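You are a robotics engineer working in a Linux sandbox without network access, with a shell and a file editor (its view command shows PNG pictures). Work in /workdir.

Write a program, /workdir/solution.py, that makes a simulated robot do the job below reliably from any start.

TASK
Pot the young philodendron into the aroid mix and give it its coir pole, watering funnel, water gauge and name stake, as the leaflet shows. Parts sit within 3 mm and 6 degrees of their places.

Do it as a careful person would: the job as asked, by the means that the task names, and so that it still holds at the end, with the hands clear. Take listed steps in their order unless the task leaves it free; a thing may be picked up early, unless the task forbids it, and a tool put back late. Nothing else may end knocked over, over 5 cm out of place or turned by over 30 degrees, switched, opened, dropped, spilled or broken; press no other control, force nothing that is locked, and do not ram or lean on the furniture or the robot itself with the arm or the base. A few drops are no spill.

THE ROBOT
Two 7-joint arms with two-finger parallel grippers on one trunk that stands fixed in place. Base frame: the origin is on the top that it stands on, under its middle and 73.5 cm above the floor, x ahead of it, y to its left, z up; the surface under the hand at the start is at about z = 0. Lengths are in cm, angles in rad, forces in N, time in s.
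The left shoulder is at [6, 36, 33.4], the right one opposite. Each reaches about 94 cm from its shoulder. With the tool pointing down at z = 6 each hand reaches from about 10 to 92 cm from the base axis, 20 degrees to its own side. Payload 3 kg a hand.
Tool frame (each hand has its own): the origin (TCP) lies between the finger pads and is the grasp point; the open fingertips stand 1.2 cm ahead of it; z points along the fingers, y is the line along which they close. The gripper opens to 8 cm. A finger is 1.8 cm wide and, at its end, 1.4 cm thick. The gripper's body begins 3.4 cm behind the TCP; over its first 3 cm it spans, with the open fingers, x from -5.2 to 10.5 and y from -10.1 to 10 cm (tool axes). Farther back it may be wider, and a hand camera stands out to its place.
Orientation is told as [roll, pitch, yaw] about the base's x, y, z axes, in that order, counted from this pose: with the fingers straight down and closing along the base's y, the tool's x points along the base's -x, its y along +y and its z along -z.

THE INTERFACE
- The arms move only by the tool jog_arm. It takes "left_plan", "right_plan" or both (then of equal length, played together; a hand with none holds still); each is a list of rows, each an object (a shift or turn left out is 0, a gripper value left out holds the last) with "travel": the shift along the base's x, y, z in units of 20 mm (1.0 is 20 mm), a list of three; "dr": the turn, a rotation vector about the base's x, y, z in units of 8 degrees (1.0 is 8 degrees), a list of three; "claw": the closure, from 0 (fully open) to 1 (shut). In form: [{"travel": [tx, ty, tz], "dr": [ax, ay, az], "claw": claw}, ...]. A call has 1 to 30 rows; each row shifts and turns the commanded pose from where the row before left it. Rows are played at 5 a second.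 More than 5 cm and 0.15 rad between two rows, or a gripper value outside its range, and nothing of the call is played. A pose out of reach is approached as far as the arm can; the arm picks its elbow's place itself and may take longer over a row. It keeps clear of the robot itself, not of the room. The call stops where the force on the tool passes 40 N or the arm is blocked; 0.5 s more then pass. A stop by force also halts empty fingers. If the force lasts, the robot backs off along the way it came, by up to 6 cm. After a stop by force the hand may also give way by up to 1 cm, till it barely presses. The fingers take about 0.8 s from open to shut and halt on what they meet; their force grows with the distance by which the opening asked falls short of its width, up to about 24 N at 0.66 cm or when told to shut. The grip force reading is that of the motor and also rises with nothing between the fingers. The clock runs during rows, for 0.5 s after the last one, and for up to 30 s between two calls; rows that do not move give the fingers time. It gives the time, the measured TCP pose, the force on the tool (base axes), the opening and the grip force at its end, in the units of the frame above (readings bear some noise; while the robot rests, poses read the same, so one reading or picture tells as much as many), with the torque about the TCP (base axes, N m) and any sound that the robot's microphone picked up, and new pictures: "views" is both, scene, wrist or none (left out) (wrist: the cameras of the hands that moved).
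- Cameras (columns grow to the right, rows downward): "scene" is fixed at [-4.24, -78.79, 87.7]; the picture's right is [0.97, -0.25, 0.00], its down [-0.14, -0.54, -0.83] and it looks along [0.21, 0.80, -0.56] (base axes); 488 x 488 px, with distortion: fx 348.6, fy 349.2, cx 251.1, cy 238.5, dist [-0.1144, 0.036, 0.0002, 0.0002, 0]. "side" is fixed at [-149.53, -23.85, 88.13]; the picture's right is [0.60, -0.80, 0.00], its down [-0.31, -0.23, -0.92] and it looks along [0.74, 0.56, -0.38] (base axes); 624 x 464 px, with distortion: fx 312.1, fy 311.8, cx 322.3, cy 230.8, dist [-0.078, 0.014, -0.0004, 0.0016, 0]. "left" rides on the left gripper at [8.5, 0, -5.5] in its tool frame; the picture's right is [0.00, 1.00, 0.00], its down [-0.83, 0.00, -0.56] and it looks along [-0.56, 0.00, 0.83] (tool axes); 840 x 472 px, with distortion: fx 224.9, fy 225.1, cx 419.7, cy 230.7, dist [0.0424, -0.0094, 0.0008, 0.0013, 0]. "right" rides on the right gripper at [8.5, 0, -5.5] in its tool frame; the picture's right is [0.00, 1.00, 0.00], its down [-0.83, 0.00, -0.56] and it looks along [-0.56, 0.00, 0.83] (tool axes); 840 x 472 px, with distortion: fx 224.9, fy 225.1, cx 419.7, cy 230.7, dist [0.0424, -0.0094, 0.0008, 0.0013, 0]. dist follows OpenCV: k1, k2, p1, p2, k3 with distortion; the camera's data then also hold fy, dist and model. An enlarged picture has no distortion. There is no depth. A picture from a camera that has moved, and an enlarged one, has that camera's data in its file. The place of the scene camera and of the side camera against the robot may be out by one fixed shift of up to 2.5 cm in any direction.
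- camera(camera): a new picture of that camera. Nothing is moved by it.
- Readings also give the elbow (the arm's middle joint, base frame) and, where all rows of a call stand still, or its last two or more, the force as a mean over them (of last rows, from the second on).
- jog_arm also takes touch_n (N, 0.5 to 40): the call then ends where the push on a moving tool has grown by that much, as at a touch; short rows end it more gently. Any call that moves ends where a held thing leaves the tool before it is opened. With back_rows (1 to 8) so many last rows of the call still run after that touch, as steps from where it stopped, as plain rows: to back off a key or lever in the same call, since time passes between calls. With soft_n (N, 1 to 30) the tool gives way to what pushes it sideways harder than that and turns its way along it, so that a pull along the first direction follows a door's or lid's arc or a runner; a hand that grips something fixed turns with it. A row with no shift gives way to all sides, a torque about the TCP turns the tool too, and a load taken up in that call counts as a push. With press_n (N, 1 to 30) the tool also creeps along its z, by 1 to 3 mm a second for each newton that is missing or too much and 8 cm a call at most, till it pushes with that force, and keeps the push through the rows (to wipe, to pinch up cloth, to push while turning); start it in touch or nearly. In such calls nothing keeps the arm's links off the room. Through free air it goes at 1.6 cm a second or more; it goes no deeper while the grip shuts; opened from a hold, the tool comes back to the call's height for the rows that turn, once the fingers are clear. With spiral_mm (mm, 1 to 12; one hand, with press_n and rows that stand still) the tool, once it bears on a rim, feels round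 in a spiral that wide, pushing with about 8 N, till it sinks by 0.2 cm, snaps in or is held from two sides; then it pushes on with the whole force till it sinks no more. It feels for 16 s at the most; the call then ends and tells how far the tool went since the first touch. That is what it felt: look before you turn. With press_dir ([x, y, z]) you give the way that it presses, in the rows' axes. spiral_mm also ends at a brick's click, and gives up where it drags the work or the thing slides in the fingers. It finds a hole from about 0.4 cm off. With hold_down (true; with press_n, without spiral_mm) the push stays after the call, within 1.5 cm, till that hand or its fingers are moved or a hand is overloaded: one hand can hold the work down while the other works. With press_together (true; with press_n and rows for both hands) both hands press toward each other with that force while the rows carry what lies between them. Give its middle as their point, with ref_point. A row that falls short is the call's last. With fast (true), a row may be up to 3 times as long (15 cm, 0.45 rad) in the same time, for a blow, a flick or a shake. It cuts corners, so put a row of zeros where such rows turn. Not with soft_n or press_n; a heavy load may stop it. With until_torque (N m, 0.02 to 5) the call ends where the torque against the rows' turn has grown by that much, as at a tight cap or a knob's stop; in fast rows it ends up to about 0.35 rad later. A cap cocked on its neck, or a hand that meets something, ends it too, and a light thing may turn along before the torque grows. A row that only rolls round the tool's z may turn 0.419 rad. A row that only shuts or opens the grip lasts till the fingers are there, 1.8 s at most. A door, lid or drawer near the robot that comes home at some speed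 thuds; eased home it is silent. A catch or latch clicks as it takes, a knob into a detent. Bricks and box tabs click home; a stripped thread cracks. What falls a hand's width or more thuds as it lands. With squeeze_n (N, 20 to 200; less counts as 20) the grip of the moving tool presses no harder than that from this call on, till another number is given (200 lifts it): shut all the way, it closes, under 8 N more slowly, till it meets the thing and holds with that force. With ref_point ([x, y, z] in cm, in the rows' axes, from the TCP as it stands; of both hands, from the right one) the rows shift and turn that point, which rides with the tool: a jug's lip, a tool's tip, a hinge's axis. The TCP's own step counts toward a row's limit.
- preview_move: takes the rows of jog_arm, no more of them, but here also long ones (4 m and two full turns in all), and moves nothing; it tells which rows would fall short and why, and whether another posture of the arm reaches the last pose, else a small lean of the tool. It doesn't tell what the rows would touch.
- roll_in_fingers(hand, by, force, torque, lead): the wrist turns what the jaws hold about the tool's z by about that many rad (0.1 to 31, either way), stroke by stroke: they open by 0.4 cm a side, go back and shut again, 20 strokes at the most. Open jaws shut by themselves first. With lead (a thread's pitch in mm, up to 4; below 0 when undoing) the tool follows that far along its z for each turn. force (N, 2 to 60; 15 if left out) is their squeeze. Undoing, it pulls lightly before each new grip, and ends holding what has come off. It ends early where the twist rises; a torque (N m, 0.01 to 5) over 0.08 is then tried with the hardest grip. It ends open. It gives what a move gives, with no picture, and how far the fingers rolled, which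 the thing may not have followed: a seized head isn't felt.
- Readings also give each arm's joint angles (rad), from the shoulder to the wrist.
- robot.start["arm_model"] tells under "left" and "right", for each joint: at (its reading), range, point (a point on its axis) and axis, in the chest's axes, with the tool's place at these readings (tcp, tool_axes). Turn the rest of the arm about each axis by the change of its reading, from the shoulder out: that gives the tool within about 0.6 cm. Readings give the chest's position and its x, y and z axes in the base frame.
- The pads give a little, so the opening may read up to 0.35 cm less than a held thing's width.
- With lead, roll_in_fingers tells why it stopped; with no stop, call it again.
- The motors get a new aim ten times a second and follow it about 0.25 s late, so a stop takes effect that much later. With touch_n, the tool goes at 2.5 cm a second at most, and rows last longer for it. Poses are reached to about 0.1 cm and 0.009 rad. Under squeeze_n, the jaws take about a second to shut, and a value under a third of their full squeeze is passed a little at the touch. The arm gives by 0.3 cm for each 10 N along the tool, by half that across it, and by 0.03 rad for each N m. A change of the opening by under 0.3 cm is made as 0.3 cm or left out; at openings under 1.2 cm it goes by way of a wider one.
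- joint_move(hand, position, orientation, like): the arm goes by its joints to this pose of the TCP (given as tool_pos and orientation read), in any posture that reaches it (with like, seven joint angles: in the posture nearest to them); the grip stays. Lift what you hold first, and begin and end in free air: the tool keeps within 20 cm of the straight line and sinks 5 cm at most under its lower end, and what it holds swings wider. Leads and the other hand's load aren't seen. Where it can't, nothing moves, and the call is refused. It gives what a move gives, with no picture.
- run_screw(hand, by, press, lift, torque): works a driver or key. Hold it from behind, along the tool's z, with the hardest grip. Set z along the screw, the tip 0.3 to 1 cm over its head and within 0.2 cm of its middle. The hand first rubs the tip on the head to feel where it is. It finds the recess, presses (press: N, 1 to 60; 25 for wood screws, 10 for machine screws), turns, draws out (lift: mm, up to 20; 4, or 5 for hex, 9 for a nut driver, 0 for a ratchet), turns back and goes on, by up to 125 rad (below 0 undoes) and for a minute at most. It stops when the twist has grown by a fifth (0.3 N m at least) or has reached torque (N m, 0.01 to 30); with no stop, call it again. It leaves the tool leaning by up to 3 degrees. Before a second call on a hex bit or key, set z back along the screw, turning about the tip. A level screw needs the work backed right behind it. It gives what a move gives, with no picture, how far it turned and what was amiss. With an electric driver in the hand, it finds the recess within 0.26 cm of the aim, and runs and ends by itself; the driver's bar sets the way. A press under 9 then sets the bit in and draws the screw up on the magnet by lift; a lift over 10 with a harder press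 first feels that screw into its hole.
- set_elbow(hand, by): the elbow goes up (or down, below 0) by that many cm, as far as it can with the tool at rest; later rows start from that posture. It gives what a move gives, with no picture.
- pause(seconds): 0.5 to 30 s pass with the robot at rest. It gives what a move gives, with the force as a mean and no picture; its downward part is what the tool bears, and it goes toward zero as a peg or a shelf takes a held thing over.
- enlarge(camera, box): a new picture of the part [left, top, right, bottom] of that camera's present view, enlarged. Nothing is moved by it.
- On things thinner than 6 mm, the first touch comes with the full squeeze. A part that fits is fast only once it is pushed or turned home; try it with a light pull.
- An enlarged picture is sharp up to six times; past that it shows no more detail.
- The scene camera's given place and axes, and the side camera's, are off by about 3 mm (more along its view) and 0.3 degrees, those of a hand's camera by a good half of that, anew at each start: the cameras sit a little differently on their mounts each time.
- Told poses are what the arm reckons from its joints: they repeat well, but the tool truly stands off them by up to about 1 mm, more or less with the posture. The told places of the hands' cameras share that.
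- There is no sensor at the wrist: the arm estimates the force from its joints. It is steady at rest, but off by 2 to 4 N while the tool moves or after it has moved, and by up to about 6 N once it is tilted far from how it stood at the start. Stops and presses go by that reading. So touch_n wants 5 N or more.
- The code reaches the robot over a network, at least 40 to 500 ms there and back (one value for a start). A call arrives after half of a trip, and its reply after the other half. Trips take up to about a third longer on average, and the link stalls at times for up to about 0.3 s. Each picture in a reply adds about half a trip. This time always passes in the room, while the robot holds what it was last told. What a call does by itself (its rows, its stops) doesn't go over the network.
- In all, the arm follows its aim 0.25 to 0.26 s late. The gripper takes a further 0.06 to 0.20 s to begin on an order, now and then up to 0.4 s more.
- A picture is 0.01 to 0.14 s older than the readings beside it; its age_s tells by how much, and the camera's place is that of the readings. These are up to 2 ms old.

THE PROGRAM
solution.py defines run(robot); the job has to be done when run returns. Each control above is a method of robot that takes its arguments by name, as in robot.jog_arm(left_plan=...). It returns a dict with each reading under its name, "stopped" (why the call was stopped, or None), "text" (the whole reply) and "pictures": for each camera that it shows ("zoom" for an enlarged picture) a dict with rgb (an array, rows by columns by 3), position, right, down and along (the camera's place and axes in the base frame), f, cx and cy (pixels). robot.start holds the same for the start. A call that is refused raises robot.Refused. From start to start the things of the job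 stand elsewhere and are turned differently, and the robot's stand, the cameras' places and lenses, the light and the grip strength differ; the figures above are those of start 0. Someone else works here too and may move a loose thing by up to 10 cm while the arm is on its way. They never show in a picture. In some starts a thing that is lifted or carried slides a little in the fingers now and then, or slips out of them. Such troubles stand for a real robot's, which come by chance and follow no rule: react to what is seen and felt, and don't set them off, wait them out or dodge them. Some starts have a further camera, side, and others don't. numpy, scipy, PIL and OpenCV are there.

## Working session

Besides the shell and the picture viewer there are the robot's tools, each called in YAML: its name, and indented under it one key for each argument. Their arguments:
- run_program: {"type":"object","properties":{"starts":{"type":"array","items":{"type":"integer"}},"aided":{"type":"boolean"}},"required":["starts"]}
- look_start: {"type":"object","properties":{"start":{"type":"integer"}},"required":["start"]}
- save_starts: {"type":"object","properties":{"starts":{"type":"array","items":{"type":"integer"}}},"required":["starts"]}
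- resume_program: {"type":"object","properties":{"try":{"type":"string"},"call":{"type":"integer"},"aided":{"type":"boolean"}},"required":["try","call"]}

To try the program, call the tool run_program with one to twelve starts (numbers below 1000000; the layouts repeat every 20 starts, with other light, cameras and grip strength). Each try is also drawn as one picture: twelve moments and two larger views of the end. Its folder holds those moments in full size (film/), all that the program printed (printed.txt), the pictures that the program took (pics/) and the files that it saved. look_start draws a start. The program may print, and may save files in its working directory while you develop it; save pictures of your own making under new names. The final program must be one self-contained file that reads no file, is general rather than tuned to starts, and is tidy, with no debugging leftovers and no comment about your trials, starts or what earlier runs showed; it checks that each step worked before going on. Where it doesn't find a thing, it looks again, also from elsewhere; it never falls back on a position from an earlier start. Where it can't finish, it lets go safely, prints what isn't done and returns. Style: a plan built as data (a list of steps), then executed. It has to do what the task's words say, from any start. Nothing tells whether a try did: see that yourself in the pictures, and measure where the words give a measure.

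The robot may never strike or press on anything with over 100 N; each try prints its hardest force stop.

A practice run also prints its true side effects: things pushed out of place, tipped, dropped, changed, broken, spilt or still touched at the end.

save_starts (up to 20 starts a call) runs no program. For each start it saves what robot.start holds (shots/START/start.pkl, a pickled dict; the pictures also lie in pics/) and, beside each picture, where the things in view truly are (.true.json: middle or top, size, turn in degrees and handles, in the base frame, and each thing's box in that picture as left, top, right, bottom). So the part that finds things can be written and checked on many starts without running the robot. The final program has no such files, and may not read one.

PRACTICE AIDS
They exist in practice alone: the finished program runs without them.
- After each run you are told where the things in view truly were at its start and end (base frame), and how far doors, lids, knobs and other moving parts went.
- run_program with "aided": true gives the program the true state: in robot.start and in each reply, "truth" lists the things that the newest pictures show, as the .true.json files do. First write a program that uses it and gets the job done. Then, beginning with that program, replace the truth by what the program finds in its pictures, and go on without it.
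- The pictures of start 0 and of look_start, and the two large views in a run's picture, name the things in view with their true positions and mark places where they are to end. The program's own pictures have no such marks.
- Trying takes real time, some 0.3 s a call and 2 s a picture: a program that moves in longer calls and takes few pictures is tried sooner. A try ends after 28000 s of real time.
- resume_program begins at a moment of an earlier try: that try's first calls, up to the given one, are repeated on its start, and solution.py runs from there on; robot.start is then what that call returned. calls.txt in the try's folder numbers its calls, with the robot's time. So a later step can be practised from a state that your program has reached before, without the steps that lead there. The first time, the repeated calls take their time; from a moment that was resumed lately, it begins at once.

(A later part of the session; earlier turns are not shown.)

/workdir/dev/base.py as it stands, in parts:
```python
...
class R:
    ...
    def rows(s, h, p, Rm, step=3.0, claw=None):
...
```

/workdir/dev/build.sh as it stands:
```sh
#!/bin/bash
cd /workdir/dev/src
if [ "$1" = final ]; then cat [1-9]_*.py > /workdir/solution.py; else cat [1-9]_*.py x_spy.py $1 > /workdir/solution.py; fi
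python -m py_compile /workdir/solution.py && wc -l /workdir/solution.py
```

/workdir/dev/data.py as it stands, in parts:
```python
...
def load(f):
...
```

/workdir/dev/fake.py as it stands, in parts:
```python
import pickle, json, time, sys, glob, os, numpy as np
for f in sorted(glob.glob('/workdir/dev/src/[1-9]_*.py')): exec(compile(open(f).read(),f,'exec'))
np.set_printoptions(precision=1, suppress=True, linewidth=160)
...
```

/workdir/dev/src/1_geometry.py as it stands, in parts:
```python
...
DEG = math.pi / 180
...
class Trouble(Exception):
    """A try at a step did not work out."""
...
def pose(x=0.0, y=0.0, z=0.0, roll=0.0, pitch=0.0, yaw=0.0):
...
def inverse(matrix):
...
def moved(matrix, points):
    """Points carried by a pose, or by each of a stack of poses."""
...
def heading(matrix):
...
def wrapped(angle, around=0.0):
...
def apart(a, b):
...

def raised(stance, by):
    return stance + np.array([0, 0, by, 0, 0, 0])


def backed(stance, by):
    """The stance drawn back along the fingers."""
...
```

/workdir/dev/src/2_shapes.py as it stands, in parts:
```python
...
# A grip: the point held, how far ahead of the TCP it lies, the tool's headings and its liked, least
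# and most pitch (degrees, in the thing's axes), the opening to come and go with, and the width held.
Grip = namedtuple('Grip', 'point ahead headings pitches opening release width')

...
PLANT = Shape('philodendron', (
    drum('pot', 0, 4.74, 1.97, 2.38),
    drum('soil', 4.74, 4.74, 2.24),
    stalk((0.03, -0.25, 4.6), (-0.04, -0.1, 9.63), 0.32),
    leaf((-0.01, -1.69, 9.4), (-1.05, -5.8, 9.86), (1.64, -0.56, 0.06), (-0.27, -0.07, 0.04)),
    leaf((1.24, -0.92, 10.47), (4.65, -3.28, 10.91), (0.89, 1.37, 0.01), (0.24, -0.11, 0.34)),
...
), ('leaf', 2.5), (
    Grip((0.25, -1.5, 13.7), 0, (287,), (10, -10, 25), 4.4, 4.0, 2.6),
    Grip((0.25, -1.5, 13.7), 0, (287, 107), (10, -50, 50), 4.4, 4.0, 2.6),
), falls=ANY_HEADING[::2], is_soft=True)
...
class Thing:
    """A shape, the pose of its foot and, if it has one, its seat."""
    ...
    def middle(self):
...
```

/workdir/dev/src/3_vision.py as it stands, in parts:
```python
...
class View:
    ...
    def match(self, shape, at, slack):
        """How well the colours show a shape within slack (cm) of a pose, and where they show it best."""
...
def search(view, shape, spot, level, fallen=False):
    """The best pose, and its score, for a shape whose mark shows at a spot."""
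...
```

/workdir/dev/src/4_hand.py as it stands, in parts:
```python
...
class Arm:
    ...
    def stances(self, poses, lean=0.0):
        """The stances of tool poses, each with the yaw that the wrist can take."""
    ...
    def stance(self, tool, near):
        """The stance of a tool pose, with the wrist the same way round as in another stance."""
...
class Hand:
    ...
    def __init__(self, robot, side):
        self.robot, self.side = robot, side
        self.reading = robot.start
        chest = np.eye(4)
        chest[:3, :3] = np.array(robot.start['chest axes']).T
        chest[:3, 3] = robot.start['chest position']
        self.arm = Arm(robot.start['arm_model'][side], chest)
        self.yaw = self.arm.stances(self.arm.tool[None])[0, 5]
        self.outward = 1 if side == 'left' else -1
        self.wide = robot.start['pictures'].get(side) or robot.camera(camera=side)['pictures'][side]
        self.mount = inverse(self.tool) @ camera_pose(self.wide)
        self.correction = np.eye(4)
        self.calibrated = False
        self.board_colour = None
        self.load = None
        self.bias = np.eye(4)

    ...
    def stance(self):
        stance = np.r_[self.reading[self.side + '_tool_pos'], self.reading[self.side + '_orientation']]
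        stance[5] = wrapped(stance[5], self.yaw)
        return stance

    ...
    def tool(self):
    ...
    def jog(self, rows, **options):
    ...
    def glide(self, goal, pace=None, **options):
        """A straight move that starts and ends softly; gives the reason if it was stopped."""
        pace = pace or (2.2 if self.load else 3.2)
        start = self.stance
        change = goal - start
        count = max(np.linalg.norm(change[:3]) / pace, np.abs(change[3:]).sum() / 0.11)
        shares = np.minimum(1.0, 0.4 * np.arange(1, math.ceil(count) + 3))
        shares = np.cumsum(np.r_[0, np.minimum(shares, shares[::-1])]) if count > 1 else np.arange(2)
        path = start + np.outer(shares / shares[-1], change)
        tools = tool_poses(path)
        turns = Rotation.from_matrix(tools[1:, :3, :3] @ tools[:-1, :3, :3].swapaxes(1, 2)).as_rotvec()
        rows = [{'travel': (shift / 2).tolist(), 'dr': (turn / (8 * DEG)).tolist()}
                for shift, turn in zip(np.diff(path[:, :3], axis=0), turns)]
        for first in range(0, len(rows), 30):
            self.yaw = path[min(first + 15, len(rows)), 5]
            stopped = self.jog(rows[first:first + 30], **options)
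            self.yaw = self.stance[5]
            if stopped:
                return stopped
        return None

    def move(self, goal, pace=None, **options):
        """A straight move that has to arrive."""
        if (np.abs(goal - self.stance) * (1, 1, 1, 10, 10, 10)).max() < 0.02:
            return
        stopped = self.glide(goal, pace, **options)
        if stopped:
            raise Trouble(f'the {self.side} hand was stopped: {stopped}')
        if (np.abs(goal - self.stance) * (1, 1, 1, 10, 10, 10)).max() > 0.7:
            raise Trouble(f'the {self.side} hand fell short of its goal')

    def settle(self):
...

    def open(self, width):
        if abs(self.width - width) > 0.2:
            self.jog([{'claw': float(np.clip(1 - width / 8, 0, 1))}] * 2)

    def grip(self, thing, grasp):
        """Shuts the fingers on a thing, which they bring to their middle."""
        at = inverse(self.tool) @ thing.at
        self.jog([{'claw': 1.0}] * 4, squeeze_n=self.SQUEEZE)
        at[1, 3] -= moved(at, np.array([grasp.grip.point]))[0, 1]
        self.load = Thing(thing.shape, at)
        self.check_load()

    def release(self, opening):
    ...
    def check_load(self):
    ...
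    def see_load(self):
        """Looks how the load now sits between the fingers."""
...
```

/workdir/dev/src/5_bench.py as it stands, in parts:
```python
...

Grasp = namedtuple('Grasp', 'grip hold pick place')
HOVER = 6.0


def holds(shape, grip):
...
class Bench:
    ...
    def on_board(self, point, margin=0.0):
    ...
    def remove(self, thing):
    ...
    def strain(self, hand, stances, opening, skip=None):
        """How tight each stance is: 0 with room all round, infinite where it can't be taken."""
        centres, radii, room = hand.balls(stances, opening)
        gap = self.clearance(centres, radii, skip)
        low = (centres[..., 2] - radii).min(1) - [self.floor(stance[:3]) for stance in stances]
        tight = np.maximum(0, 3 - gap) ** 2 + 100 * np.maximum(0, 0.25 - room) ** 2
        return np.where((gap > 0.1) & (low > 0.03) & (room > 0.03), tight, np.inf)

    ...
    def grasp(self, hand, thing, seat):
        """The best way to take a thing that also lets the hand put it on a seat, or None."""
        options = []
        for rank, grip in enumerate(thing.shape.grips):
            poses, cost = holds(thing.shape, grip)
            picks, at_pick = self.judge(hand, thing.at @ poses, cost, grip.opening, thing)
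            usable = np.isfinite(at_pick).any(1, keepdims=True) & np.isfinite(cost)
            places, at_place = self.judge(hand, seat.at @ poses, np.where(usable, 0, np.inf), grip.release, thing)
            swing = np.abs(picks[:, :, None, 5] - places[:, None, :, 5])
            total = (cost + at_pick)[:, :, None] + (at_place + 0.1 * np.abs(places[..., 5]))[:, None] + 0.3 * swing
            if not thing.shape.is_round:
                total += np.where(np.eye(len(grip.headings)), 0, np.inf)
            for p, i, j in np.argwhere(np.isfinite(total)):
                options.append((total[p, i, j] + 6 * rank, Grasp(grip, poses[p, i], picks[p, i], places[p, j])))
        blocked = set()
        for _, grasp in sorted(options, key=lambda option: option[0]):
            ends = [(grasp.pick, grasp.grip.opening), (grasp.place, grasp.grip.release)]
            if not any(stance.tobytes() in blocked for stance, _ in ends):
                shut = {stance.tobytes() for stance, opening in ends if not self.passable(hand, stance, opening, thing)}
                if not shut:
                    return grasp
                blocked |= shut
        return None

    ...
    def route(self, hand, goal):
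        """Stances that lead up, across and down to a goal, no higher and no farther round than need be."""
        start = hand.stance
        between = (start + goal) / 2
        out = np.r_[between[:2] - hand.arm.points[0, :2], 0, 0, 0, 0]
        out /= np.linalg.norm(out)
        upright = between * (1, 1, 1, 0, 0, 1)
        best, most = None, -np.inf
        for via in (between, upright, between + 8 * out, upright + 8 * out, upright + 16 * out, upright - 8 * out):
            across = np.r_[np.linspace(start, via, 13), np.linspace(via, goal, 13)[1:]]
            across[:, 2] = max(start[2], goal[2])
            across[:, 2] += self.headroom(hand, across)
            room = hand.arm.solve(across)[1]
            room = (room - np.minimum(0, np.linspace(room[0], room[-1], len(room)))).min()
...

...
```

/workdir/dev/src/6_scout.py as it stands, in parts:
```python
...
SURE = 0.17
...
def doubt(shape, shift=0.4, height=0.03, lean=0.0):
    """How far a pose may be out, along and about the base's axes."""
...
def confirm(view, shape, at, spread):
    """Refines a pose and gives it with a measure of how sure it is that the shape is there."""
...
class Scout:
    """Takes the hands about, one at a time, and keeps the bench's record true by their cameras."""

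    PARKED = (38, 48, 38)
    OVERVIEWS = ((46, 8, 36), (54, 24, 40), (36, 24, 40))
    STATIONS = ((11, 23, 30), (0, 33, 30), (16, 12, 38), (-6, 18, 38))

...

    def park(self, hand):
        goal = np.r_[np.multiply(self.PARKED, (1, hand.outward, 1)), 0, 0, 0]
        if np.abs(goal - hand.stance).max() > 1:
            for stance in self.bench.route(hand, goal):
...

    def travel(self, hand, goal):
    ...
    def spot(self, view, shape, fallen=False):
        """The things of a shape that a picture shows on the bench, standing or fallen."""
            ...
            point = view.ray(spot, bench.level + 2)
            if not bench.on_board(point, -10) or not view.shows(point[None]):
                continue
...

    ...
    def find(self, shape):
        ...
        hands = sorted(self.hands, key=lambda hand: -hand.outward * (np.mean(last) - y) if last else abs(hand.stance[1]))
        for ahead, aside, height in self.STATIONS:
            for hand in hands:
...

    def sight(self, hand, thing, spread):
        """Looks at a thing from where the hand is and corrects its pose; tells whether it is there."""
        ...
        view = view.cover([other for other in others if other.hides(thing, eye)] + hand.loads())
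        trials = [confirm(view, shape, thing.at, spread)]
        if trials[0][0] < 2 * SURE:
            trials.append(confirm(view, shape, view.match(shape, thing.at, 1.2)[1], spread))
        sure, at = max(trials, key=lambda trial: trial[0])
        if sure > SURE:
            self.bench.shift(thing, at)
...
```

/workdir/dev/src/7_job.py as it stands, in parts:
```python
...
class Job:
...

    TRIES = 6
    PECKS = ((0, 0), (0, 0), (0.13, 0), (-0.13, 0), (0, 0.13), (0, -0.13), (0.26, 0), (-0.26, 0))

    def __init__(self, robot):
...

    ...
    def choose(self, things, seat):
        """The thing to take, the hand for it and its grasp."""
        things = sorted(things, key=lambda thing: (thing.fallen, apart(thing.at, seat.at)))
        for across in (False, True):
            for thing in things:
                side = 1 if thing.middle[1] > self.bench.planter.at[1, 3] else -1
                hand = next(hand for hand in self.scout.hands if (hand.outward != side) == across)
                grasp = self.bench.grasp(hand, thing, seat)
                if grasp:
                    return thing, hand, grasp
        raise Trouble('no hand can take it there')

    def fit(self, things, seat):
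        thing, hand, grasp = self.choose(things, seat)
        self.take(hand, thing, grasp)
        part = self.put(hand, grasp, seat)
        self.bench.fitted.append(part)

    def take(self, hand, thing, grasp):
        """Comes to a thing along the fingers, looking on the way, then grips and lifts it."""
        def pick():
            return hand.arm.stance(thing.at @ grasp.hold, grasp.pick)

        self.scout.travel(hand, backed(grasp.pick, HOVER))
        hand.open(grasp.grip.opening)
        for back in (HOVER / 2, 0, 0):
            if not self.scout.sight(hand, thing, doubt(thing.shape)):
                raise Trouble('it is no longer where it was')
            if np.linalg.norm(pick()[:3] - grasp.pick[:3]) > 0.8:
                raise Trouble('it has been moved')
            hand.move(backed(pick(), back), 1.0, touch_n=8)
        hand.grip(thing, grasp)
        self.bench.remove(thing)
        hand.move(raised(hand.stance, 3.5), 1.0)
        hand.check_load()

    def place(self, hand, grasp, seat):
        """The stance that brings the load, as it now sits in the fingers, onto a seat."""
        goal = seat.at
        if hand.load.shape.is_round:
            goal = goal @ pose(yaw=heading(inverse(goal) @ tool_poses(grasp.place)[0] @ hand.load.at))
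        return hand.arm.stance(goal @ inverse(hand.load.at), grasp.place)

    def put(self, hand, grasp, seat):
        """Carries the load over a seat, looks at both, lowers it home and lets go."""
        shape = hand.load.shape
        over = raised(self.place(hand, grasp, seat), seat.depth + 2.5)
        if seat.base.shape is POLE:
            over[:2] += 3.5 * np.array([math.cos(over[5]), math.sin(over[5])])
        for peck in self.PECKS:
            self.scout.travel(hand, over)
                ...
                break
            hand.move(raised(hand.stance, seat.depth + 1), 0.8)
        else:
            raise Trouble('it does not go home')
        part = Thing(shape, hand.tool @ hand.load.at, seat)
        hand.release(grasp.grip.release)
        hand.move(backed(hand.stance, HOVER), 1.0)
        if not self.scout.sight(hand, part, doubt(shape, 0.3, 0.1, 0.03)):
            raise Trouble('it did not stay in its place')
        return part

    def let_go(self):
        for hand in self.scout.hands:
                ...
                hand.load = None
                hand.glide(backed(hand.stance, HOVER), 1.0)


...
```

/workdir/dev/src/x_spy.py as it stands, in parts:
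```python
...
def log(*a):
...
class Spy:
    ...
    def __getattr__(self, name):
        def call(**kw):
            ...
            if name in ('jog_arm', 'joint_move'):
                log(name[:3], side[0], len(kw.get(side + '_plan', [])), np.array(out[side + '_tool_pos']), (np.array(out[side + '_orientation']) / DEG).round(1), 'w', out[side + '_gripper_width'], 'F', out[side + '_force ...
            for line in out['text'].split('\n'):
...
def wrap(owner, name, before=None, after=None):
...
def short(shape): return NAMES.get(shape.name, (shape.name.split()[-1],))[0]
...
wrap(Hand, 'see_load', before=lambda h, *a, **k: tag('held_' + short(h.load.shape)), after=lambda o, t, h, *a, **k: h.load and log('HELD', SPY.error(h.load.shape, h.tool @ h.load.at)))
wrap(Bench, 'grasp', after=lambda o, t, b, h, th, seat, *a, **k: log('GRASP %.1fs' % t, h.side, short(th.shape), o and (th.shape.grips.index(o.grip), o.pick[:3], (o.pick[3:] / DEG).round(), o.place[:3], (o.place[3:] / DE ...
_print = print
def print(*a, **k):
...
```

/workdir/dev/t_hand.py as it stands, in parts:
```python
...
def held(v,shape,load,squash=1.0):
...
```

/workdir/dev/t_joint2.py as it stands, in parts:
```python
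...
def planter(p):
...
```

```bash
cd /workdir; python - <<'E'
def edit(p,*pairs):
    p='/workdir/dev/src/'+p; s=open(p).read()
    for a,b in pairs:
        assert s.count(a)==1,(p,a,s.count(a)); s=s.replace(a,b)
    open(p,'w').write(s)
edit('2_shapes.py',
('''# and most pitch (degrees, in the thing's axes), the opening to come and go with, and the width held.
Grip = namedtuple('Grip', 'point ahead headings pitches opening release width')''','''# and most pitch (degrees, in the thing's axes), the opening to come and go with, the width held,
# and how far the thing twists between the pads as it is lifted.
Grip = namedtuple('Grip', 'point ahead headings pitches opening release width twist', defaults=(0,))'''),
('''    Grip((0.25, -1.5, 13.7), 0, (287,), (10, -10, 25), 4.4, 4.0, 2.6),
    Grip((0.25, -1.5, 13.7), 0, (287, 107), (10, -50, 50), 4.4, 4.0, 2.6),''','''    Grip((0.25, -1.5, 13.7), 0, (282,), (10, -5, 20), 4.4, 4.0, 2.6, -5.5),
    Grip((0.25, -1.5, 13.7), 0, (282, 102), (10, -50, 50), 4.4, 4.0, 2.6, -5.5),'''))
edit('4_hand.py',
('''        self.yaw = self.arm.stances(self.arm.tool[None])[0, 5]
''','''        self.aim = self.arm.stances(self.arm.tool[None])[0]
        self.aim = self.stance
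'''),
('''        stance[5] = wrapped(stance[5], self.yaw)
''','''        stance[5] = wrapped(stance[5], self.aim[5])
'''),
('''        start = self.stance
        change''','''        start = self.aim
        change'''),
('''            self.yaw = path[min(first + 15, len(rows)), 5]
            stopped = self.jog(rows[first:first + 30], **options)
            self.yaw = self.stance[5]
            if stopped:
                return stopped
        return None
''','''            self.aim = path[min(first + 30, len(rows))]
            stopped = self.jog(rows[first:first + 30], **options)
            if not stopped and gulf(self.aim, self.stance) > 0.8:
                stopped = 'it fell short of its goal'
            if stopped:
                self.aim = path[min(first + 15, len(rows))]
                self.aim = self.stance
                return stopped
        return None
'''),
('''        if (np.abs(goal - self.stance) * (1, 1, 1, 10, 10, 10)).max() < 0.02:
            return
        stopped = self.glide(goal, pace, **options)
        if stopped:
            raise Trouble(f'the {self.side} hand was stopped: {stopped}')
        if (np.abs(goal - self.stance) * (1, 1, 1, 10, 10, 10)).max() > 0.7:
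            raise Trouble(f'the {self.side} hand fell short of its goal')
''','''        stopped = gulf(goal, self.aim) > 0.04 and self.glide(goal, pace, **options)
        if stopped:
            raise Trouble(f'the {self.side} hand was stopped: {stopped}')
'''),
('''        at[1, 3] -= moved(at, np.array([grasp.grip.point]))[0, 1]
        self.load = Thing(thing.shape, at)
''','''        at[1, 3] -= moved(at, np.array([grasp.grip.point]))[0, 1]
        self.load = Thing(thing.shape, at)
'''))
edit('1_geometry.py',
('''def raised(''','''def gulf(a, b):
    """The largest difference between two stances, a turn counted at 10 cm from its axis."""
    return (np.abs(a - b) * (1, 1, 1, 10, 10, 10)).max()


def raised('''))
edit('5_bench.py',
("'grip hold pick place')","'cost grip hold pick place')"),
("options.append((total[p, i, j] + 6 * rank, Grasp(grip, poses[p, i], picks[p, i], places[p, j])))","options.append(Grasp(total[p, i, j] + 6 * rank, grip, poses[p, i], picks[p, i], places[p, j]))"),
("for _, grasp in sorted(options, key=lambda option: option[0]):","for grasp in sorted(options, key=lambda option: option.cost):"),
("        start = hand.stance\n","        start = hand.aim\n"),
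('''        tight = np.maximum(0, 3 - gap)''','''        beside = np.maximum(PARKED[1] - 13 + hand.outward * centres[..., 1], PARKED[2] - 5 - centres[..., 2])
        gap = np.minimum(gap, (beside - radii).min(1))
        tight = np.maximum(0, 3 - gap)'''),
("HOVER = 6.0\n","HOVER = 6.0\nPARKED = (38, 48, 38)\n"))
edit('6_scout.py',
("    PARKED = (38, 48, 38)\n",""),("self.PARKED","PARKED"),
("np.abs(goal - hand.stance).max() > 1","gulf(goal, hand.aim) > 1"),
("            if not bench.on_board(point, -10) or","            if not bench.on_board(point, -10 if shape.grips else 1) or"),
('''        trials = [confirm(view, shape, thing.at, spread)]
        if trials[0][0] < 2 * SURE:
            trials.append(confirm(view, shape, view.match(shape, thing.at, 1.2)[1], spread))
        sure, at = max(trials, key=lambda trial: trial[0])
''','''        guesses = [thing.at, view.match(shape, thing.at, 1.2)[1]]
        guesses += [thing.at @ pose(yaw=turn) for turn in (-0.1, 0.1, -0.2, 0.2) if thing.shape is PLANT]
        sure, at = 0.0, thing.at
        for guess in guesses:
            trial = confirm(view, shape, guess, spread)
            sure, at = trial if trial[0] > sure + 0.02 else (sure, at)
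'''))
edit('7_job.py',
('''        things = sorted(things, key=lambda thing: (thing.fallen, apart(thing.at, seat.at)))
        for across in (False, True):
            for thing in things:
                side = 1 if thing.middle[1] > self.bench.planter.at[1, 3] else -1
                hand = next(hand for hand in self.scout.hands if (hand.outward != side) == across)
                grasp = self.bench.grasp(hand, thing, seat)
                if grasp:
                    return thing, hand, grasp
        raise Trouble('no hand can take it there')
''','''        options = [(0.1 * apart(thing.at, seat.at) + 10 * thing.fallen
                    + 3 * (hand.outward * (thing.middle[1] - self.bench.planter.at[1, 3]) < 0), thing, hand)
                   for thing in things for hand in self.scout.hands]
        best, least = None, np.inf
        for bother, thing, hand in sorted(options, key=lambda option: option[0]):
            grasp = bother + 2 < least and self.bench.grasp(hand, thing, seat)
            if grasp and bother + grasp.cost < least:
                best, least = (thing, hand, grasp), bother + grasp.cost
        if not best:
            raise Trouble('no hand can take it there')
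        return best
'''),
('''        self.take(hand, thing, grasp)
        part = self.put(hand, grasp, seat)
        self.bench.fitted.append(part)

    def take(self, hand, thing, grasp):
        """Comes to a thing along the fingers, looking on the way, then grips and lifts it."""
''','''        self.scout.travel(hand, backed(grasp.pick, HOVER))
        self.take(hand, thing, grasp)
        hand.move(raised(hand.aim, 3.5), 1.0)
        hand.check_load()
        hand.load.at = pose(yaw=-grasp.grip.twist * DEG) @ hand.load.at
        self.put(hand, grasp, seat)
        part = self.leave(hand, grasp, seat)
        for _ in range(4):
            if part.shape.is_round or abs(heading(inverse(seat.at) @ part.at)) < 2.5 * DEG:
                break
            grasp = grasp._replace(pick=hand.arm.stance(part.at @ grasp.hold, grasp.place))
            self.take(hand, part, grasp)
            turn = pose(yaw=heading(inverse(part.at) @ seat.at))
            hand.move(hand.arm.stance(part.at @ turn @ inverse(hand.load.at), grasp.place), 0.1)
            part = self.leave(hand, grasp, seat)

    def take(self, hand, thing, grasp):
        """Comes to a thing along the fingers, looking on the way, and grips it."""
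'''),
('''        self.scout.travel(hand, backed(grasp.pick, HOVER))
        hand.open(grasp.grip.opening)
''','''        hand.open(grasp.grip.opening)
'''),
('''        self.bench.remove(thing)
        hand.move(raised(hand.stance, 3.5), 1.0)
        hand.check_load()
''','''        self.bench.remove(thing)
'''),
('''        """Carries the load over a seat, looks at both, lowers it home and lets go."""
        shape = hand.load.shape
''','''        """Carries the load over a seat, looks at both and lowers it home."""
'''),
('''                break
            hand.move(raised(hand.stance, seat.depth + 1), 0.8)
        else:
            raise Trouble('it does not go home')
        part = Thing(shape, hand.tool @ hand.load.at, seat)
        hand.release(grasp.grip.release)
        hand.move(backed(hand.stance, HOVER), 1.0)
        if not self.scout.sight(hand, part, doubt(shape, 0.3, 0.1, 0.03)):
            raise Trouble('it did not stay in its place')
        return part
''','''                return
            hand.move(raised(home, seat.depth + 1), 0.8)
        raise Trouble('it does not go home')

    def leave(self, hand, grasp, seat):
        """Lets go of the load, draws back and looks how it sits."""
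        part = Thing(hand.load.shape, hand.tool @ hand.load.at, seat)
        hand.release(grasp.grip.release)
        hand.move(backed(hand.aim, HOVER), 1.0)
        if not self.scout.sight(hand, part, doubt(part.shape, 0.3, 0.1, 0.03)):
            raise Trouble('it did not stay in its place')
        self.bench.fitted.append(part)
        return part
'''),
("hand.glide(backed(hand.stance, HOVER), 1.0)","hand.glide(backed(hand.aim, HOVER), 1.0)"),
("    TRIES = 6","    TRIES = 3"))
edit('x_spy.py',("'w', out[side + '_gripper_width'],","'e', np.array(out[side + '_tool_pos']) - self.hands[side].aim[:3], 'w', out[side + '_gripper_width'],"))
E
cat > dev/ed.py <<'E'
def edit(p,*pairs):
    p='/workdir/dev/src/'+p; s=open(p).read()
    for a,b in pairs:
        assert s.count(a)==1,(p,a,s.count(a)); s=s.replace(a,b)
    open(p,'w').write(s)
E
(python dev/t_plan.py 0 1 2 3 4 5 6 7 8 9 > /tmp/a.txt 2>&1 & python dev/t_plan.py 10 11 12 13 14 15 16 17 18 19 > /tmp/b.txt 2>&1; wait); cat /tmp/a.txt /tmp/b.txt; dev/build.sh
```

```text
 0  l p10 87>-168 c9.0,8.9 | l p20 0>0 c3.9,1.3 | l p50 90>90 c2.7,0.6 | r p15 15>30 c2.9,1.3 | r p10 30>30 c3.0,3.7 | r p10 0>0 c4.8,3.7 | l p-5 -30>-30 c4.7,1.5 | 22s
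 1  l p10 53>-168 c9.0,8.9 | l p20 75>0 c2.8,1.3 | l p50 90>90 c2.7,0.6 | r p15 0>30 c2.4,1.3 | r p10 -45>-45 c2.4,3.7 | r p10 0>0 c4.6,3.7 | r p25 -15>-15 c9.0,3.1 | 22s
 2  l p10 -55>-168 c9.0,8.9 | l p20 -30>0 c3.2,1.3 | l p50 90>90 c2.7,0.6 | r p15 15>30 c2.5,1.3 | r p10 -30>-30 c2.7,3.7 | r p10 -15>-15 c3.3,3.7 | r p15 0>0 c9.0,3.2 | 19s
 3  l p-5 -166>-168 c7.8,8.9 | l p30 -150>-75 c2.8,1.6 | l p35 90>90 c2.6,0.1 | r p20 -30>15 c2.9,1.4 | r p10 0>0 c3.7,3.7 | r p40 15>15 c5.7,3.5 | r p15 0>0 c5.7,3.2 | 22s
 4  l p10 -77>-168 c5.7,8.9 | l p25 0>0 c3.8,1.3 | l p50 90>90 c2.7,0.6 | r p15 -15>30 c3.1,1.3 | r p10 60>60 c2.1,3.7 | r p15 15>15 c5.5,3.7 | r p15 0>0 c6.2,3.2 | 23s
 5  l p20 25>-168 c8.2,8.8 | l p35 15>15 c1.4,1.6 | l p35 90>90 c2.6,0.1 | l p15 0>30 c2.3,1.3 | r p20 -45>-45 c3.1,3.6 | r p40 0>0 c7.8,3.5 | r p15 0>0 c6.5,3.2 | 20s
 6  l p20 -7>12 c7.7,8.8 | l p20 15>0 c1.8,1.3 | l p50 90>90 c2.7,0.6 | r p15 15>30 c3.2,1.3 | r p10 60>60 c4.1,3.7 | r p25 15>15 c3.9,3.6 | l p-5 0>0 c2.8,1.5 | 23s
 8  l p10 57>-168 c6.9,8.9 | l p20 90>0 c3.0,1.3 | l p50 90>90 c2.7,0.6 | l p0 -135>-165 c2.0,1.4 | r p20 15>15 c2.4,3.6 | r p20 0>0 c5.3,3.6 | r p5 0>0 c3.4,1.5 | 24s
 9  l p10 -61>-168 c7.8,8.9 | l p20 0>0 c1.3,1.3 | l p35 90>90 c2.6,0.1 | r p15 -45>30 c2.5,1.3 | r p20 -45>-45 c3.4,3.6 | r p10 0>0 c4.2,3.7 | l p-5 -15>-15 c2.7,1.5 | 24s
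10  r p10 170>192 c8.3,8.9 | l p20 0>0 c3.0,1.3 | l p35 90>90 c2.6,0.1 | r p15 -15>30 c4.9,1.3 | r p10 105>105 c1.6,3.3 | r p10 0>0 c4.7,3.7 | l p0 0>0 c2.3,1.5 | 20s
11  r p5 107>192 c8.9,8.9 | l p20 30>0 c3.2,1.3 | l p35 90>90 c2.6,0.1 | l p20 15>15 c2.7,1.4 | r p15 75>75 c3.4,3.6 | r p35 0>0 c9.0,3.5 | r p35 165>165 c1.9,3.1 | 21s
12  r p10 31>192 c7.6,8.9 | l p20 0>0 c4.0,1.3 | l p35 90>90 c2.6,0.1 | r p15 15>30 c2.9,1.3 | r p10 105>105 c1.4,3.3 | r p35 45>45 c4.9,3.5 | r p15 0>0 c5.7,3.2 | 24s
13  r p10 97>192 c9.0,8.9 | l p20 0>0 c3.1,1.3 | l p50 90>90 c2.7,0.6 | r p15 120>30 c2.5,1.3 | r p25 15>15 c2.9,3.6 | r p10 -30>-30 c3.7,3.7 | r p5 0>0 c1.2,1.5 | 22s
14  l p15 25>-168 c9.0,8.8 | - | l p50 90>90 c2.7,0.6 | r p15 -30>30 c2.8,1.3 | r p10 0>0 c4.0,3.7 | r p20 60>60 c3.0,3.6 | r p15 0>0 c7.0,3.2 | 23s
15  l p0 -179>-168 c5.6,9.0 | l p40 75>15 c2.4,1.6 | l p35 90>90 c2.6,0.1 | r p15 0>30 c2.8,1.3 | r p20 45>45 c3.8,3.6 | r p40 15>15 c4.0,3.5 | r p15 0>0 c7.9,3.2 | 25s
16  l p10 -134>-168 c8.8,8.9 | l p15 0>0 c1.9,1.0 | l p30 90>90 c2.6,0.1 | r p15 15>30 c2.9,1.3 | r p10 45>45 c3.8,3.7 | r p20 15>15 c3.7,3.6 | l p0 0>0 c3.9,1.5 | 24s
18  r p10 232>192 c7.7,8.9 | l p20 90>0 c2.1,1.3 | l p35 90>90 c2.6,0.1 | r p15 0>30 c2.3,1.3 | r p30 -60>-60 c2.2,3.5 | r p15 0>0 c5.3,3.7 | r p15 0>0 c5.6,3.2 | 26s
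19  l p15 107>-168 c6.7,8.8 | l p20 0>0 c3.0,1.3 | l p50 90>90 c2.7,0.6 | r p15 15>30 c2.1,1.3 | r p10 -15>-15 c4.0,3.7 | r p10 0>0 c3.3,3.7 | l p-5 -60>-60 c3.9,1.5 | 24s
1392 /workdir/solution.py
```

run_program:
  starts: [2]
  aided: true

```text
start 2: the program ran to its end; ended at 555 s after 284 calls; force stops 0; side effects: none; picture: runs/017_start2/film.png
truly, at the start (base frame, cm): young philodendron middle [32.2, 15.8, 8.5], turned 23.0 degrees; coir pole section middle [41.5, -15.9, 5.4], turned 136.0 degrees; coir pole section middle [40.3, -39.2, 5.4], turned 17.0 degrees; coir pole section middle [48.6, -7.5, 5.4], turned -130.0 degrees; watering funnel middle [38.2, -28.6, 3.3], turned -143.0 degrees; water gauge middle [46.6, 23.4, 4.8], turned 75.0 degrees; bamboo name stake middle [43.1, 28.5, 4.9], turned -90.0 degrees; leaflet middle [66.2, -6.4, 13.3], turned -89.0 degrees; glazed planter middle [35.0, -1.5, 6.4], turned -90.0 degrees; work board middle [36.2, -1.5, 1.8], turned -90.0 degrees
truly, at the end (base frame, cm): young philodendron middle [30.1, -1.2, 14.1], turned -90.0 degrees; coir pole section middle [38.4, -1.5, 21.4], turned 137.0 degrees; coir pole section middle [38.4, -1.4, 28.4], turned 17.0 degrees; coir pole section middle [38.4, -1.5, 14.4], turned -130.0 degrees; watering funnel middle [38.4, -1.4, 33.3], turned -143.0 degrees; water gauge middle [36.6, -6.3, 10.6], turned 90.0 degrees; bamboo name stake middle [36.2, 3.2, 10.1], turned -90.0 degrees
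[284 p60] t 554.9 cpu 45
```

View /workdir/runs/017_start2/film.png

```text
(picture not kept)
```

```bash
cd /workdir; grep -E "SIGHT|HELD|held fit|GRASP|stopped|>>" runs/017_start2/log.txt | cut -c1-170; python - <<'E'
import re,numpy as np
E=[]
for l in open('runs/017_start2/log.txt'):
    m=re.search(r'\] jog . (\d+) .* e \[(.*?)\]',l)
    if m and 'stopped' not in l:
        e=np.array(m[2].split(),float)
        if abs(e).max()<1: E.append(np.r_[int(m[1]),e])
E=np.array(E); print(E[:,1:].mean(0),E[:,1:].std(0),abs(E[:,1:]).max(0)); print(E[E[:,0]>14][:,1:].round(2).tolist())
E
```

```text
[14 p3] GRASP 0.3s left philodendron (0, array([32.58, 16.31, 14.59]), array([ -0.,  10., -54.]), array([30.29, -1.77, 20.19]), array([  -0.,   10., -168.]))
[19 p4] SIGHT philodendron True [31.82 17.6   0.85] err [ 0.04 -0.01 -0.05] tilt 0.0/0 yaw 23.2/23.0
[22 p5] SIGHT philodendron True [31.83 17.59  0.86] err [ 0.05 -0.02 -0.04] tilt 0.0/0 yaw 23.2/23.0
[25 p6] SIGHT philodendron True [31.8  17.59  0.83] err [ 0.02 -0.03 -0.07] tilt 0.0/0 yaw 23.3/23.0
[32 p7] SIGHT planter True [34.97 -1.49  0.89] err [-0.03  0.01 -0.01] tilt 0.0/0 yaw -90.0/-90.0
[34 p8]     held fit 0.49 foot [-0.1   0.   -0.06] swing 0.1 before err [-0.    0.09 -0.15] tilt 0.1/1 yaw -90.0/-90.0
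[34 p8] HELD err [-0.09  0.06 -0.1 ] tilt 0.2/1 yaw -90.0/-90.0
[41 p9] SIGHT philodendron True [31.95 -1.59  6.46] err [-0.   -0.06 -0.04] tilt 0.2/0 yaw -90.5/-90.0
[47 p10] GRASP 2.6s left gauge (0, array([46.56, 23.35,  7.29]), array([  0.,  20., -15.]), array([36.57, -6.29, 13.09]), array([ 0., 20., -0.]))
[52 p11] SIGHT gauge True [46.58 23.41  0.87] err [-0.02  0.01 -0.03] tilt 0.0/0
[55 p12] SIGHT gauge True [46.6  23.39  0.84] err [ 0.   -0.01 -0.06] tilt 0.0/0
[58 p13] SIGHT gauge True [46.63 23.4   0.81] err [ 0.03 -0.   -0.09] tilt 0.0/0
[65 p14] SIGHT planter True [34.95 -1.52  0.85] err [-0.05 -0.02 -0.05] tilt 0.0/0 yaw -90.0/-90.0
[67 p15]     held fit 0.80 foot [ 0.04  0.   -0.02] swing 0.2 before err [-0.02 -0.03 -0.11] tilt 0.3/0
[67 p15] HELD err [-0.03 -0.03 -0.08] tilt 0.5/0
[74 p16] SIGHT gauge True [36.58 -6.37  6.62] err [-0.02 -0.06 -0.08] tilt 0.1/0
[79 p17] GRASP 0.3s left stake (0, array([42.87, 28.76,  7.49]), array([-0., 45., 90.]), array([36.15,  3.48, 12.65]), array([ 0., 45., 90.]))
[79 p17] GRASP 0.2s right stake None
[84 p18] SIGHT stake True [43.18 28.41  1.29] err [ 0.08 -0.09 -0.06] tilt 0.0/2 yaw -89.9/-90.0
[87 p19] SIGHT stake True [43.17 28.45  1.29] err [ 0.07 -0.05 -0.06] tilt 0.0/2 yaw -89.2/-90.0
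[90 p20] SIGHT stake True [43.17 28.42  1.29] err [ 0.07 -0.08 -0.06] tilt 0.0/2 yaw -90.5/-90.0
[98 p21] SIGHT planter True [34.97 -1.58  0.88] err [-0.03 -0.08 -0.02] tilt 0.0/0 yaw -90.1/-90.0
[100 p22]     held fit 0.80 foot [0.11 0.   0.01] swing 0.7 before err [ 0.   -0.1  -0.07] tilt 0.1/0 yaw -90.0/-90.0
[100 p22] HELD err [ 0.   -0.1  -0.07] tilt 0.1/0 yaw -90.0/-90.0
[103 p22] jog l 26 [36.11  3.32 15.74] [ 0.  45.  90.2] e [-0.06 -0.09  3.08] w 0.42 F [-0.5, -1.5, -0.6] stopped in row 8 (left hand): the force on the tool changed by a
[109 p23] SIGHT planter True [34.99 -1.59  0.89] err [-0.01 -0.09 -0.01] tilt 0.0/0 yaw -90.1/-90.0
[111 p24]     held fit 0.78 foot [0.11 0.   0.02] swing 0.7 before err [-0.04 -0.03  0.03] tilt 0.1/0 yaw -90.0/-90.0
[111 p24] HELD err [-0.04 -0.03  0.03] tilt 0.1/0 yaw -90.0/-90.0
[114 p24] jog l 26 [36.24  3.35 15.75] [ 0.  45.1 90.2] e [ 0.04 -0.04  3.09] w 0.42 F [-2.7, -1.6, -1.7] stopped in row 6 (left hand): the force on the tool changed by a
[120 p25] SIGHT planter True [34.96 -1.58  0.89] err [-0.04 -0.08 -0.01] tilt 0.0/0 yaw -90.1/-90.0
[122 p26]     held fit 0.75 foot [0.11 0.   0.02] swing 0.7 before err [-0.02 -0.09 -0.03] tilt 0.1/0 yaw -90.3/-90.0
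[122 p26] HELD err [-0.02 -0.09 -0.03] tilt 0.1/0 yaw -90.3/-90.0
[125 p26] jog l 26 [36.22  3.48 15.75] [-0.1 45.1 89.7] e [ 0.05 -0.06  3.08] w 0.42 F [-2.4, -1.8, 0.5] stopped in row 7 (left hand): the force on the tool changed by as
[131 p27] SIGHT planter True [34.97 -1.57  0.87] err [-0.03 -0.07 -0.03] tilt 0.0/0 yaw -90.2/-90.0
[133 p28]     held fit 0.74 foot [0.13 0.   0.03] swing 0.8 before err [-0.03 -0.03 -0.07] tilt 0.1/0 yaw -89.9/-90.0
[133 p28] HELD err [-0.03 -0.03 -0.07] tilt 0.1/0 yaw -89.9/-90.0
[136 p28] jog l 26 [36.1   3.36 15.73] [-0.1 45.1 90.1] e [-0.08  0.07  3.08] w 0.42 F [-0.4, -1.3, -1.1] stopped in row 6 (left hand): the force on the tool changed by a
[142 p29] SIGHT planter True [34.98 -1.59  0.87] err [-0.02 -0.09 -0.03] tilt 0.0/0 yaw -90.1/-90.0
[144 p30]     held fit 0.77 foot [ 0.12  0.   -0.  ] swing 0.6 before err [ 0.03 -0.12  0.04] tilt 0.3/0 yaw -90.4/-90.0
[144 p30] HELD err [ 0.03 -0.12  0.04] tilt 0.3/0 yaw -90.4/-90.0
[147 p30] jog l 26 [36.1   3.45 12.85] [ 0.3 44.9 90.1] e [0.04 0.06 0.2 ] w 0.42 F [1.2, -2.6, -0.2] stopped in row 25 (left hand): the force on the tool changed by as m
[151 p31] SIGHT stake True [35.96  3.3   6.52] err [-0.07  0.03 -0.03] tilt 3.0/2 yaw -90.0/-90.0
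[161 p33] GRASP 2.1s right pole (0, array([48.66, -7.51,  7.09]), array([-0., 20., 15.]), array([38.38, -1.6 , 16.07]), array([-0., 20., 15.]))
[161 p33] GRASP 2.5s right pole (0, array([ 41.6 , -15.94,   7.09]), array([-0., 15., 90.]), array([38.38, -1.6 , 16.07]), array([-0., 15., 30.]))
[166 p34] SIGHT pole True [48.65 -7.49  0.91] err [0.05 0.01 0.01] tilt 0.0/0
[169 p35] SIGHT pole True [48.61 -7.46  0.91] err [0.01 0.04 0.01] tilt 0.0/0
[172 p36] SIGHT pole True [48.61 -7.44  0.89] err [ 0.01  0.06 -0.01] tilt 0.0/0
[179 p37] SIGHT planter True [35.07 -1.49  0.92] err [0.17 0.01 0.02] tilt 0.0/0 yaw -89.3/-90.0
[181 p38]     held fit 0.60 foot [-0.01  0.    0.02] swing 0.1 before err [-0.03  0.   -0.07] tilt 0.0/0
[181 p38] HELD err [-0.04  0.   -0.09] tilt 0.1/0
[188 p39] SIGHT pole True [38.48 -1.42  9.94] err [0.05 0.06 0.04] tilt 0.4/0
[193 p40] GRASP 2.6s right pole (0, array([ 41.58, -15.92,   7.09]), array([  0.,  10., -30.]), array([38.39, -1.47, 23.14]), array([  0.,  10., -30.]))
[198 p41] SIGHT pole True [ 41.52 -15.82   0.92] err [0.02 0.08 0.02] tilt 0.0/0
[201 p42] SIGHT pole True [ 41.5  -15.8    0.91] err [0.   0.1  0.01] tilt 0.0/0
[204 p43] SIGHT pole True [ 41.52 -15.77   0.9 ] err [ 0.02  0.13 -0.  ] tilt 0.0/0
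[210 p44] SIGHT pole True [38.47 -1.4   9.96] err [0.04 0.08 0.06] tilt 0.4/0
[212 p45]     held fit 0.63 foot [-0.04  0.    0.03] swing 0.1 before err [ 0.01  0.1  -0.01] tilt 0.2/0
[212 p45] HELD err [ 0.05  0.08 -0.05] tilt 0.3/0
[219 p46] SIGHT pole True [38.35 -1.35 16.97] err [-0.01  0.13  0.07] tilt 0.6/0
[224 p47] GRASP 2.5s right pole (0, array([ 40.46, -39.17,   7.09]), array([ -0.,  10., -15.]), array([38.47, -1.41, 30.17]), array([  0.,  11., -15.]))
[229 p48] SIGHT pole True [ 40.35 -39.16   0.89] err [ 0.05  0.04 -0.01] tilt 0.0/0
[232 p49] SIGHT pole True [ 40.33 -39.15   0.89] err [ 0.03  0.05 -0.01] tilt 0.0/0
[235 p50] SIGHT pole True [ 40.3  -39.13   0.89] err [ 0.    0.07 -0.01] tilt 0.0/0
[241 p51] SIGHT pole True [38.41 -1.4  16.98] err [0.05 0.08 0.08] tilt 0.6/0
[243 p52]     held fit 0.60 foot [-0.02  0.    0.04] swing 0.0 before err [-0.08  0.04  0.  ] tilt 0.6/0
[243 p52] HELD err [-0.07  0.04 -0.04] tilt 0.6/0
[250 p53] SIGHT pole True [38.35 -1.36 23.94] err [-0.01  0.03  0.04] tilt 0.6/0
[256 p54] GRASP 2.7s right funnel (1, array([ 38.39, -28.6 ,   5.93]), array([-0., 15., -0.]), array([38.56, -1.37, 35.98]), array([ 0., 16., -0.]))
[256 p54] GRASP 2.6s left funnel (0, array([ 38.3 , -28.6 ,   2.74]), array([-0., -5., 15.]), array([38.44, -1.37, 32.79]), array([ 0., -4., 15.]))
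[261 p55] SIGHT funnel True [ 38.23 -28.57   0.93] err [0.03 0.03 0.03] tilt 0.0/0
[264 p56] SIGHT funnel True [ 38.23 -28.56   0.92] err [0.03 0.04 0.02] tilt 0.0/0
[267 p57] SIGHT funnel True [ 38.19 -28.55   0.9 ] err [-0.01  0.05  0.  ] tilt 0.0/0
[273 p58] SIGHT pole True [38.39 -1.42 23.95] err [ 0.04 -0.02  0.05] tilt 0.6/0
[275 p59]     held fit 0.80 foot [0. 0. 0.] swing 0.0 before err [-0.08  0.05 -0.07] tilt 0.4/0
[275 p59] HELD err [-0.08  0.05 -0.07] tilt 0.4/0
[282 p60] SIGHT funnel True [38.43 -1.39 30.95] err [0.02 0.01 0.05] tilt 0.3/0
[-0.00622642  0.0090566   0.07679245] [0.04931836 0.04356434 0.07539682] [0.17 0.14 0.26]
[[0.06, 0.03, 0.02], [0.0, 0.05, -0.04], [0.07, 0.04, 0.19], [0.12, 0.01, 0.09], [0.04, -0.09, 0.12], [0.05, -0.02, 0.18], [-0.02, 0.0, 0.15], [-0.17, 0.01, -0.03], [-0.08, -0.01, 0.14], [-0.02, -0.0, 0.1], [-0.05, 0.09, 0.16], [-0.06, 0.03, 0.09], [-0.01, 0.01, 0.24], [-0.04, 0.06, 0.17], [0.0, 0.03, 0.26], [-0.02, 0.07, 0.21]]
```

```bash
cd /workdir; cat > dev/src/x_exp.py <<'E'
def run(robot):
    global SPY
    SPY = Spy(robot); s = Scout(SPY); h = s.hands[0]
    h.move(np.array([40, 25, 35, 0, 45 * DEG, 90 * DEG]))
    def rep(t): _print(t, ((h.stance - h.aim) * (100, 100, 100, 1000, 1000, 1000)).round().astype(int))
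    def go(d, n):
        h.jog([{'travel': [v / 2 / n for v in d]}] * n); h.aim = h.aim + np.r_[d, 0, 0, 0]
    rep('start')
    for _ in range(3): go((0, 0, 0), 1); rep('zero')
    for _ in range(5): go((0.01, 0, 0), 1); rep('x.01')
    for _ in range(5): go((0, 0, -0.1), 1); rep('z.1 ')
    for _ in range(4):
        go((0, 0, 0.6), 4); rep('up  ')
        go((0, 0, -0.6), 4); rep('down')
E
dev/build.sh x_exp.py
```

```text
1406 /workdir/solution.py
```

run_program:
  starts: [2]
  aided: true

```text
start 2: the program ran to its end; ended at 34 s after 22 calls; force stops 0; side effects: none; picture: runs/018_start2/film.png
truly, at the start (base frame, cm): young philodendron middle [32.2, 15.8, 8.5], turned 23.0 degrees; coir pole section middle [41.5, -15.9, 5.4], turned 136.0 degrees; coir pole section middle [40.3, -39.2, 5.4], turned 17.0 degrees; coir pole section middle [48.6, -7.5, 5.4], turned -130.0 degrees; watering funnel middle [38.2, -28.6, 3.3], turned -143.0 degrees; water gauge middle [46.6, 23.4, 4.8], turned 75.0 degrees; bamboo name stake middle [43.1, 28.5, 4.9], turned -90.0 degrees; leaflet middle [66.2, -6.4, 13.3], turned -89.0 degrees; glazed planter middle [35.0, -1.5, 6.4], turned -90.0 degrees; work board middle [36.2, -1.5, 1.8], turned -90.0 degrees
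truly, at the end (base frame, cm): young philodendron middle [32.2, 15.8, 8.5], turned 23.0 degrees; coir pole section middle [41.5, -15.9, 5.4], turned 136.0 degrees; coir pole section middle [40.3, -39.2, 5.4], turned 17.0 degrees; coir pole section middle [48.6, -7.5, 5.4], turned -130.0 degrees; watering funnel middle [38.2, -28.6, 3.3], turned -143.0 degrees; water gauge middle [46.6, 23.4, 4.8], turned 75.0 degrees; bamboo name stake middle [43.1, 28.5, 4.9], turned -90.0 degrees; glazed planter middle [35.0, -1.5, 6.4], turned -90.0 degrees; leaflet middle [66.2, -6.4, 13.3], turned -89.0 degrees; work board middle [36.2, -1.5, 1.8], turned -90.0 degrees
start [-4 -6 -6  3  0  2]
zero [-4 -9 -7  5 -1  0]
zero [-4 -9 -7  5 -1  0]
zero [-4 -9 -7  5 -1  0]
x.01 [-5 -9 -7  5 -1  0]
x.01 [-6 -9 -7  5 -1  0]
x.01 [-7 -9 -7  5 -1  0]
x.01 [-8 -9 -7  5 -1  0]
x.01 [-9 -9 -7  5 -1  0]
z.1  [-8 -8 -6  5 -1  0]
z.1  [-7 -8 -7  5 -1  0]
z.1  [ -7 -10  -8   5  -1   0]
z.1  [ -6  -9 -10   5  -1   0]
z.1  [ -4  -9 -11   5  -1   0]
up   [-3 -7 -7  5 -1  0]
down [ -7  -8 -12   5  -1   0]
up   [-2 -8 -8  5 -1  0]
down [ -5  -8 -13   5  -1   0]
up   [-2 -6 -4  3 -1  0]
down [-5 -6 -5  5 -1  0]
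up   [-3 -5 -7  5 -1  0]
down [ -3  -4 -11   5  -1   0]
```

```bash
cd /workdir; python - <<'E'
exec(open('dev/ed.py').read())
edit('4_hand.py',
('''    def open(self, width):''','''    def trim(self, goal):
        """Takes up the little by which the arm stands off a stance; that holds for the next centimetre or so."""
        self.settle()
        self.move(self.aim + goal - self.stance)

    def open(self, width):'''),
("gulf(goal, self.aim) > 0.04","gulf(goal, self.aim) > 0.02"))
s=open('dev/src/7_job.py').read()
a=s.index("        for peck in self.PECKS:"); b=s.index("    def leave(")
s=s[:a]+'''        for _ in range(3):
            self.scout.travel(hand, over)
            hand.check_load()
            if not self.scout.sight(hand, seat.base, doubt(seat.base.shape)):
                raise Trouble(f'the {seat.base.shape.name} is not where it was')
            hand.see_load()
            home = self.place(hand, grasp, seat)
            hand.move(raised(home, seat.depth + 2.5), 1.0)
            if self.lower(hand, home, seat.depth):
                return
            hand.move(raised(home, seat.depth + 2.5), 0.8)
        raise Trouble('it does not go home')

    def lower(self, hand, home, depth):
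        """Lowers the load till it bears; where that is on the rim, it tries the next most likely spot."""
        spots = np.mgrid[-0.45:0.46:0.03, -0.45:0.46:0.03].reshape(2, -1).T
        chance = np.exp(-0.5 * (spots ** 2).sum(1) / 0.13 ** 2)
        for _ in range(7):
            above = home + np.r_[spots[chance.argmax()], depth + 0.6, 0, 0, 0]
            hand.move(above, 1.0)
            hand.trim(above)
            hand.glide(raised(hand.aim, -depth - 0.9), 0.15, touch_n=6)
            if 0.25 < hand.stance[2] - home[2] < depth - 0.5:
                hand.glide(raised(hand.aim, home[2] - hand.stance[2] - 0.4), 0.1, touch_n=9)
            hand.check_load()
            if hand.stance[2] - home[2] < 0.45:
                return True
            chance *= 1 - np.exp(-0.5 * ((spots - (hand.stance - home)[:2]) ** 2).sum(1) / 0.09 ** 2)
        return False

'''+s[b:]
s=s.replace("    PECKS = ((0, 0), (0, 0), (0.13, 0), (-0.13, 0), (0, 0.13), (0, -0.13), (0.26, 0), (-0.26, 0))\n","")
s=s.replace("    TRIES = 3","    TRIES = 2")
open('dev/src/7_job.py','w').write(s)
edit('6_scout.py',("for ahead, aside, height in self.STATIONS:","for ahead, aside, height in self.STATIONS[:2]:"))
edit('x_spy.py',("wrap(Bench, 'grasp'","wrap(Job, 'lower', before=lambda j, h, *a: setattr(SPY, 'c0', SPY.calls), after=lambda o, t, j, h, home, d: log('LOWER', short(h.load.shape), o, 'calls', SPY.calls - SPY.c0, (h.stance - home)[:3]))\nwrap(Bench, 'grasp'"))
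E
dev/build.sh
```

```text
1410 /workdir/solution.py
```

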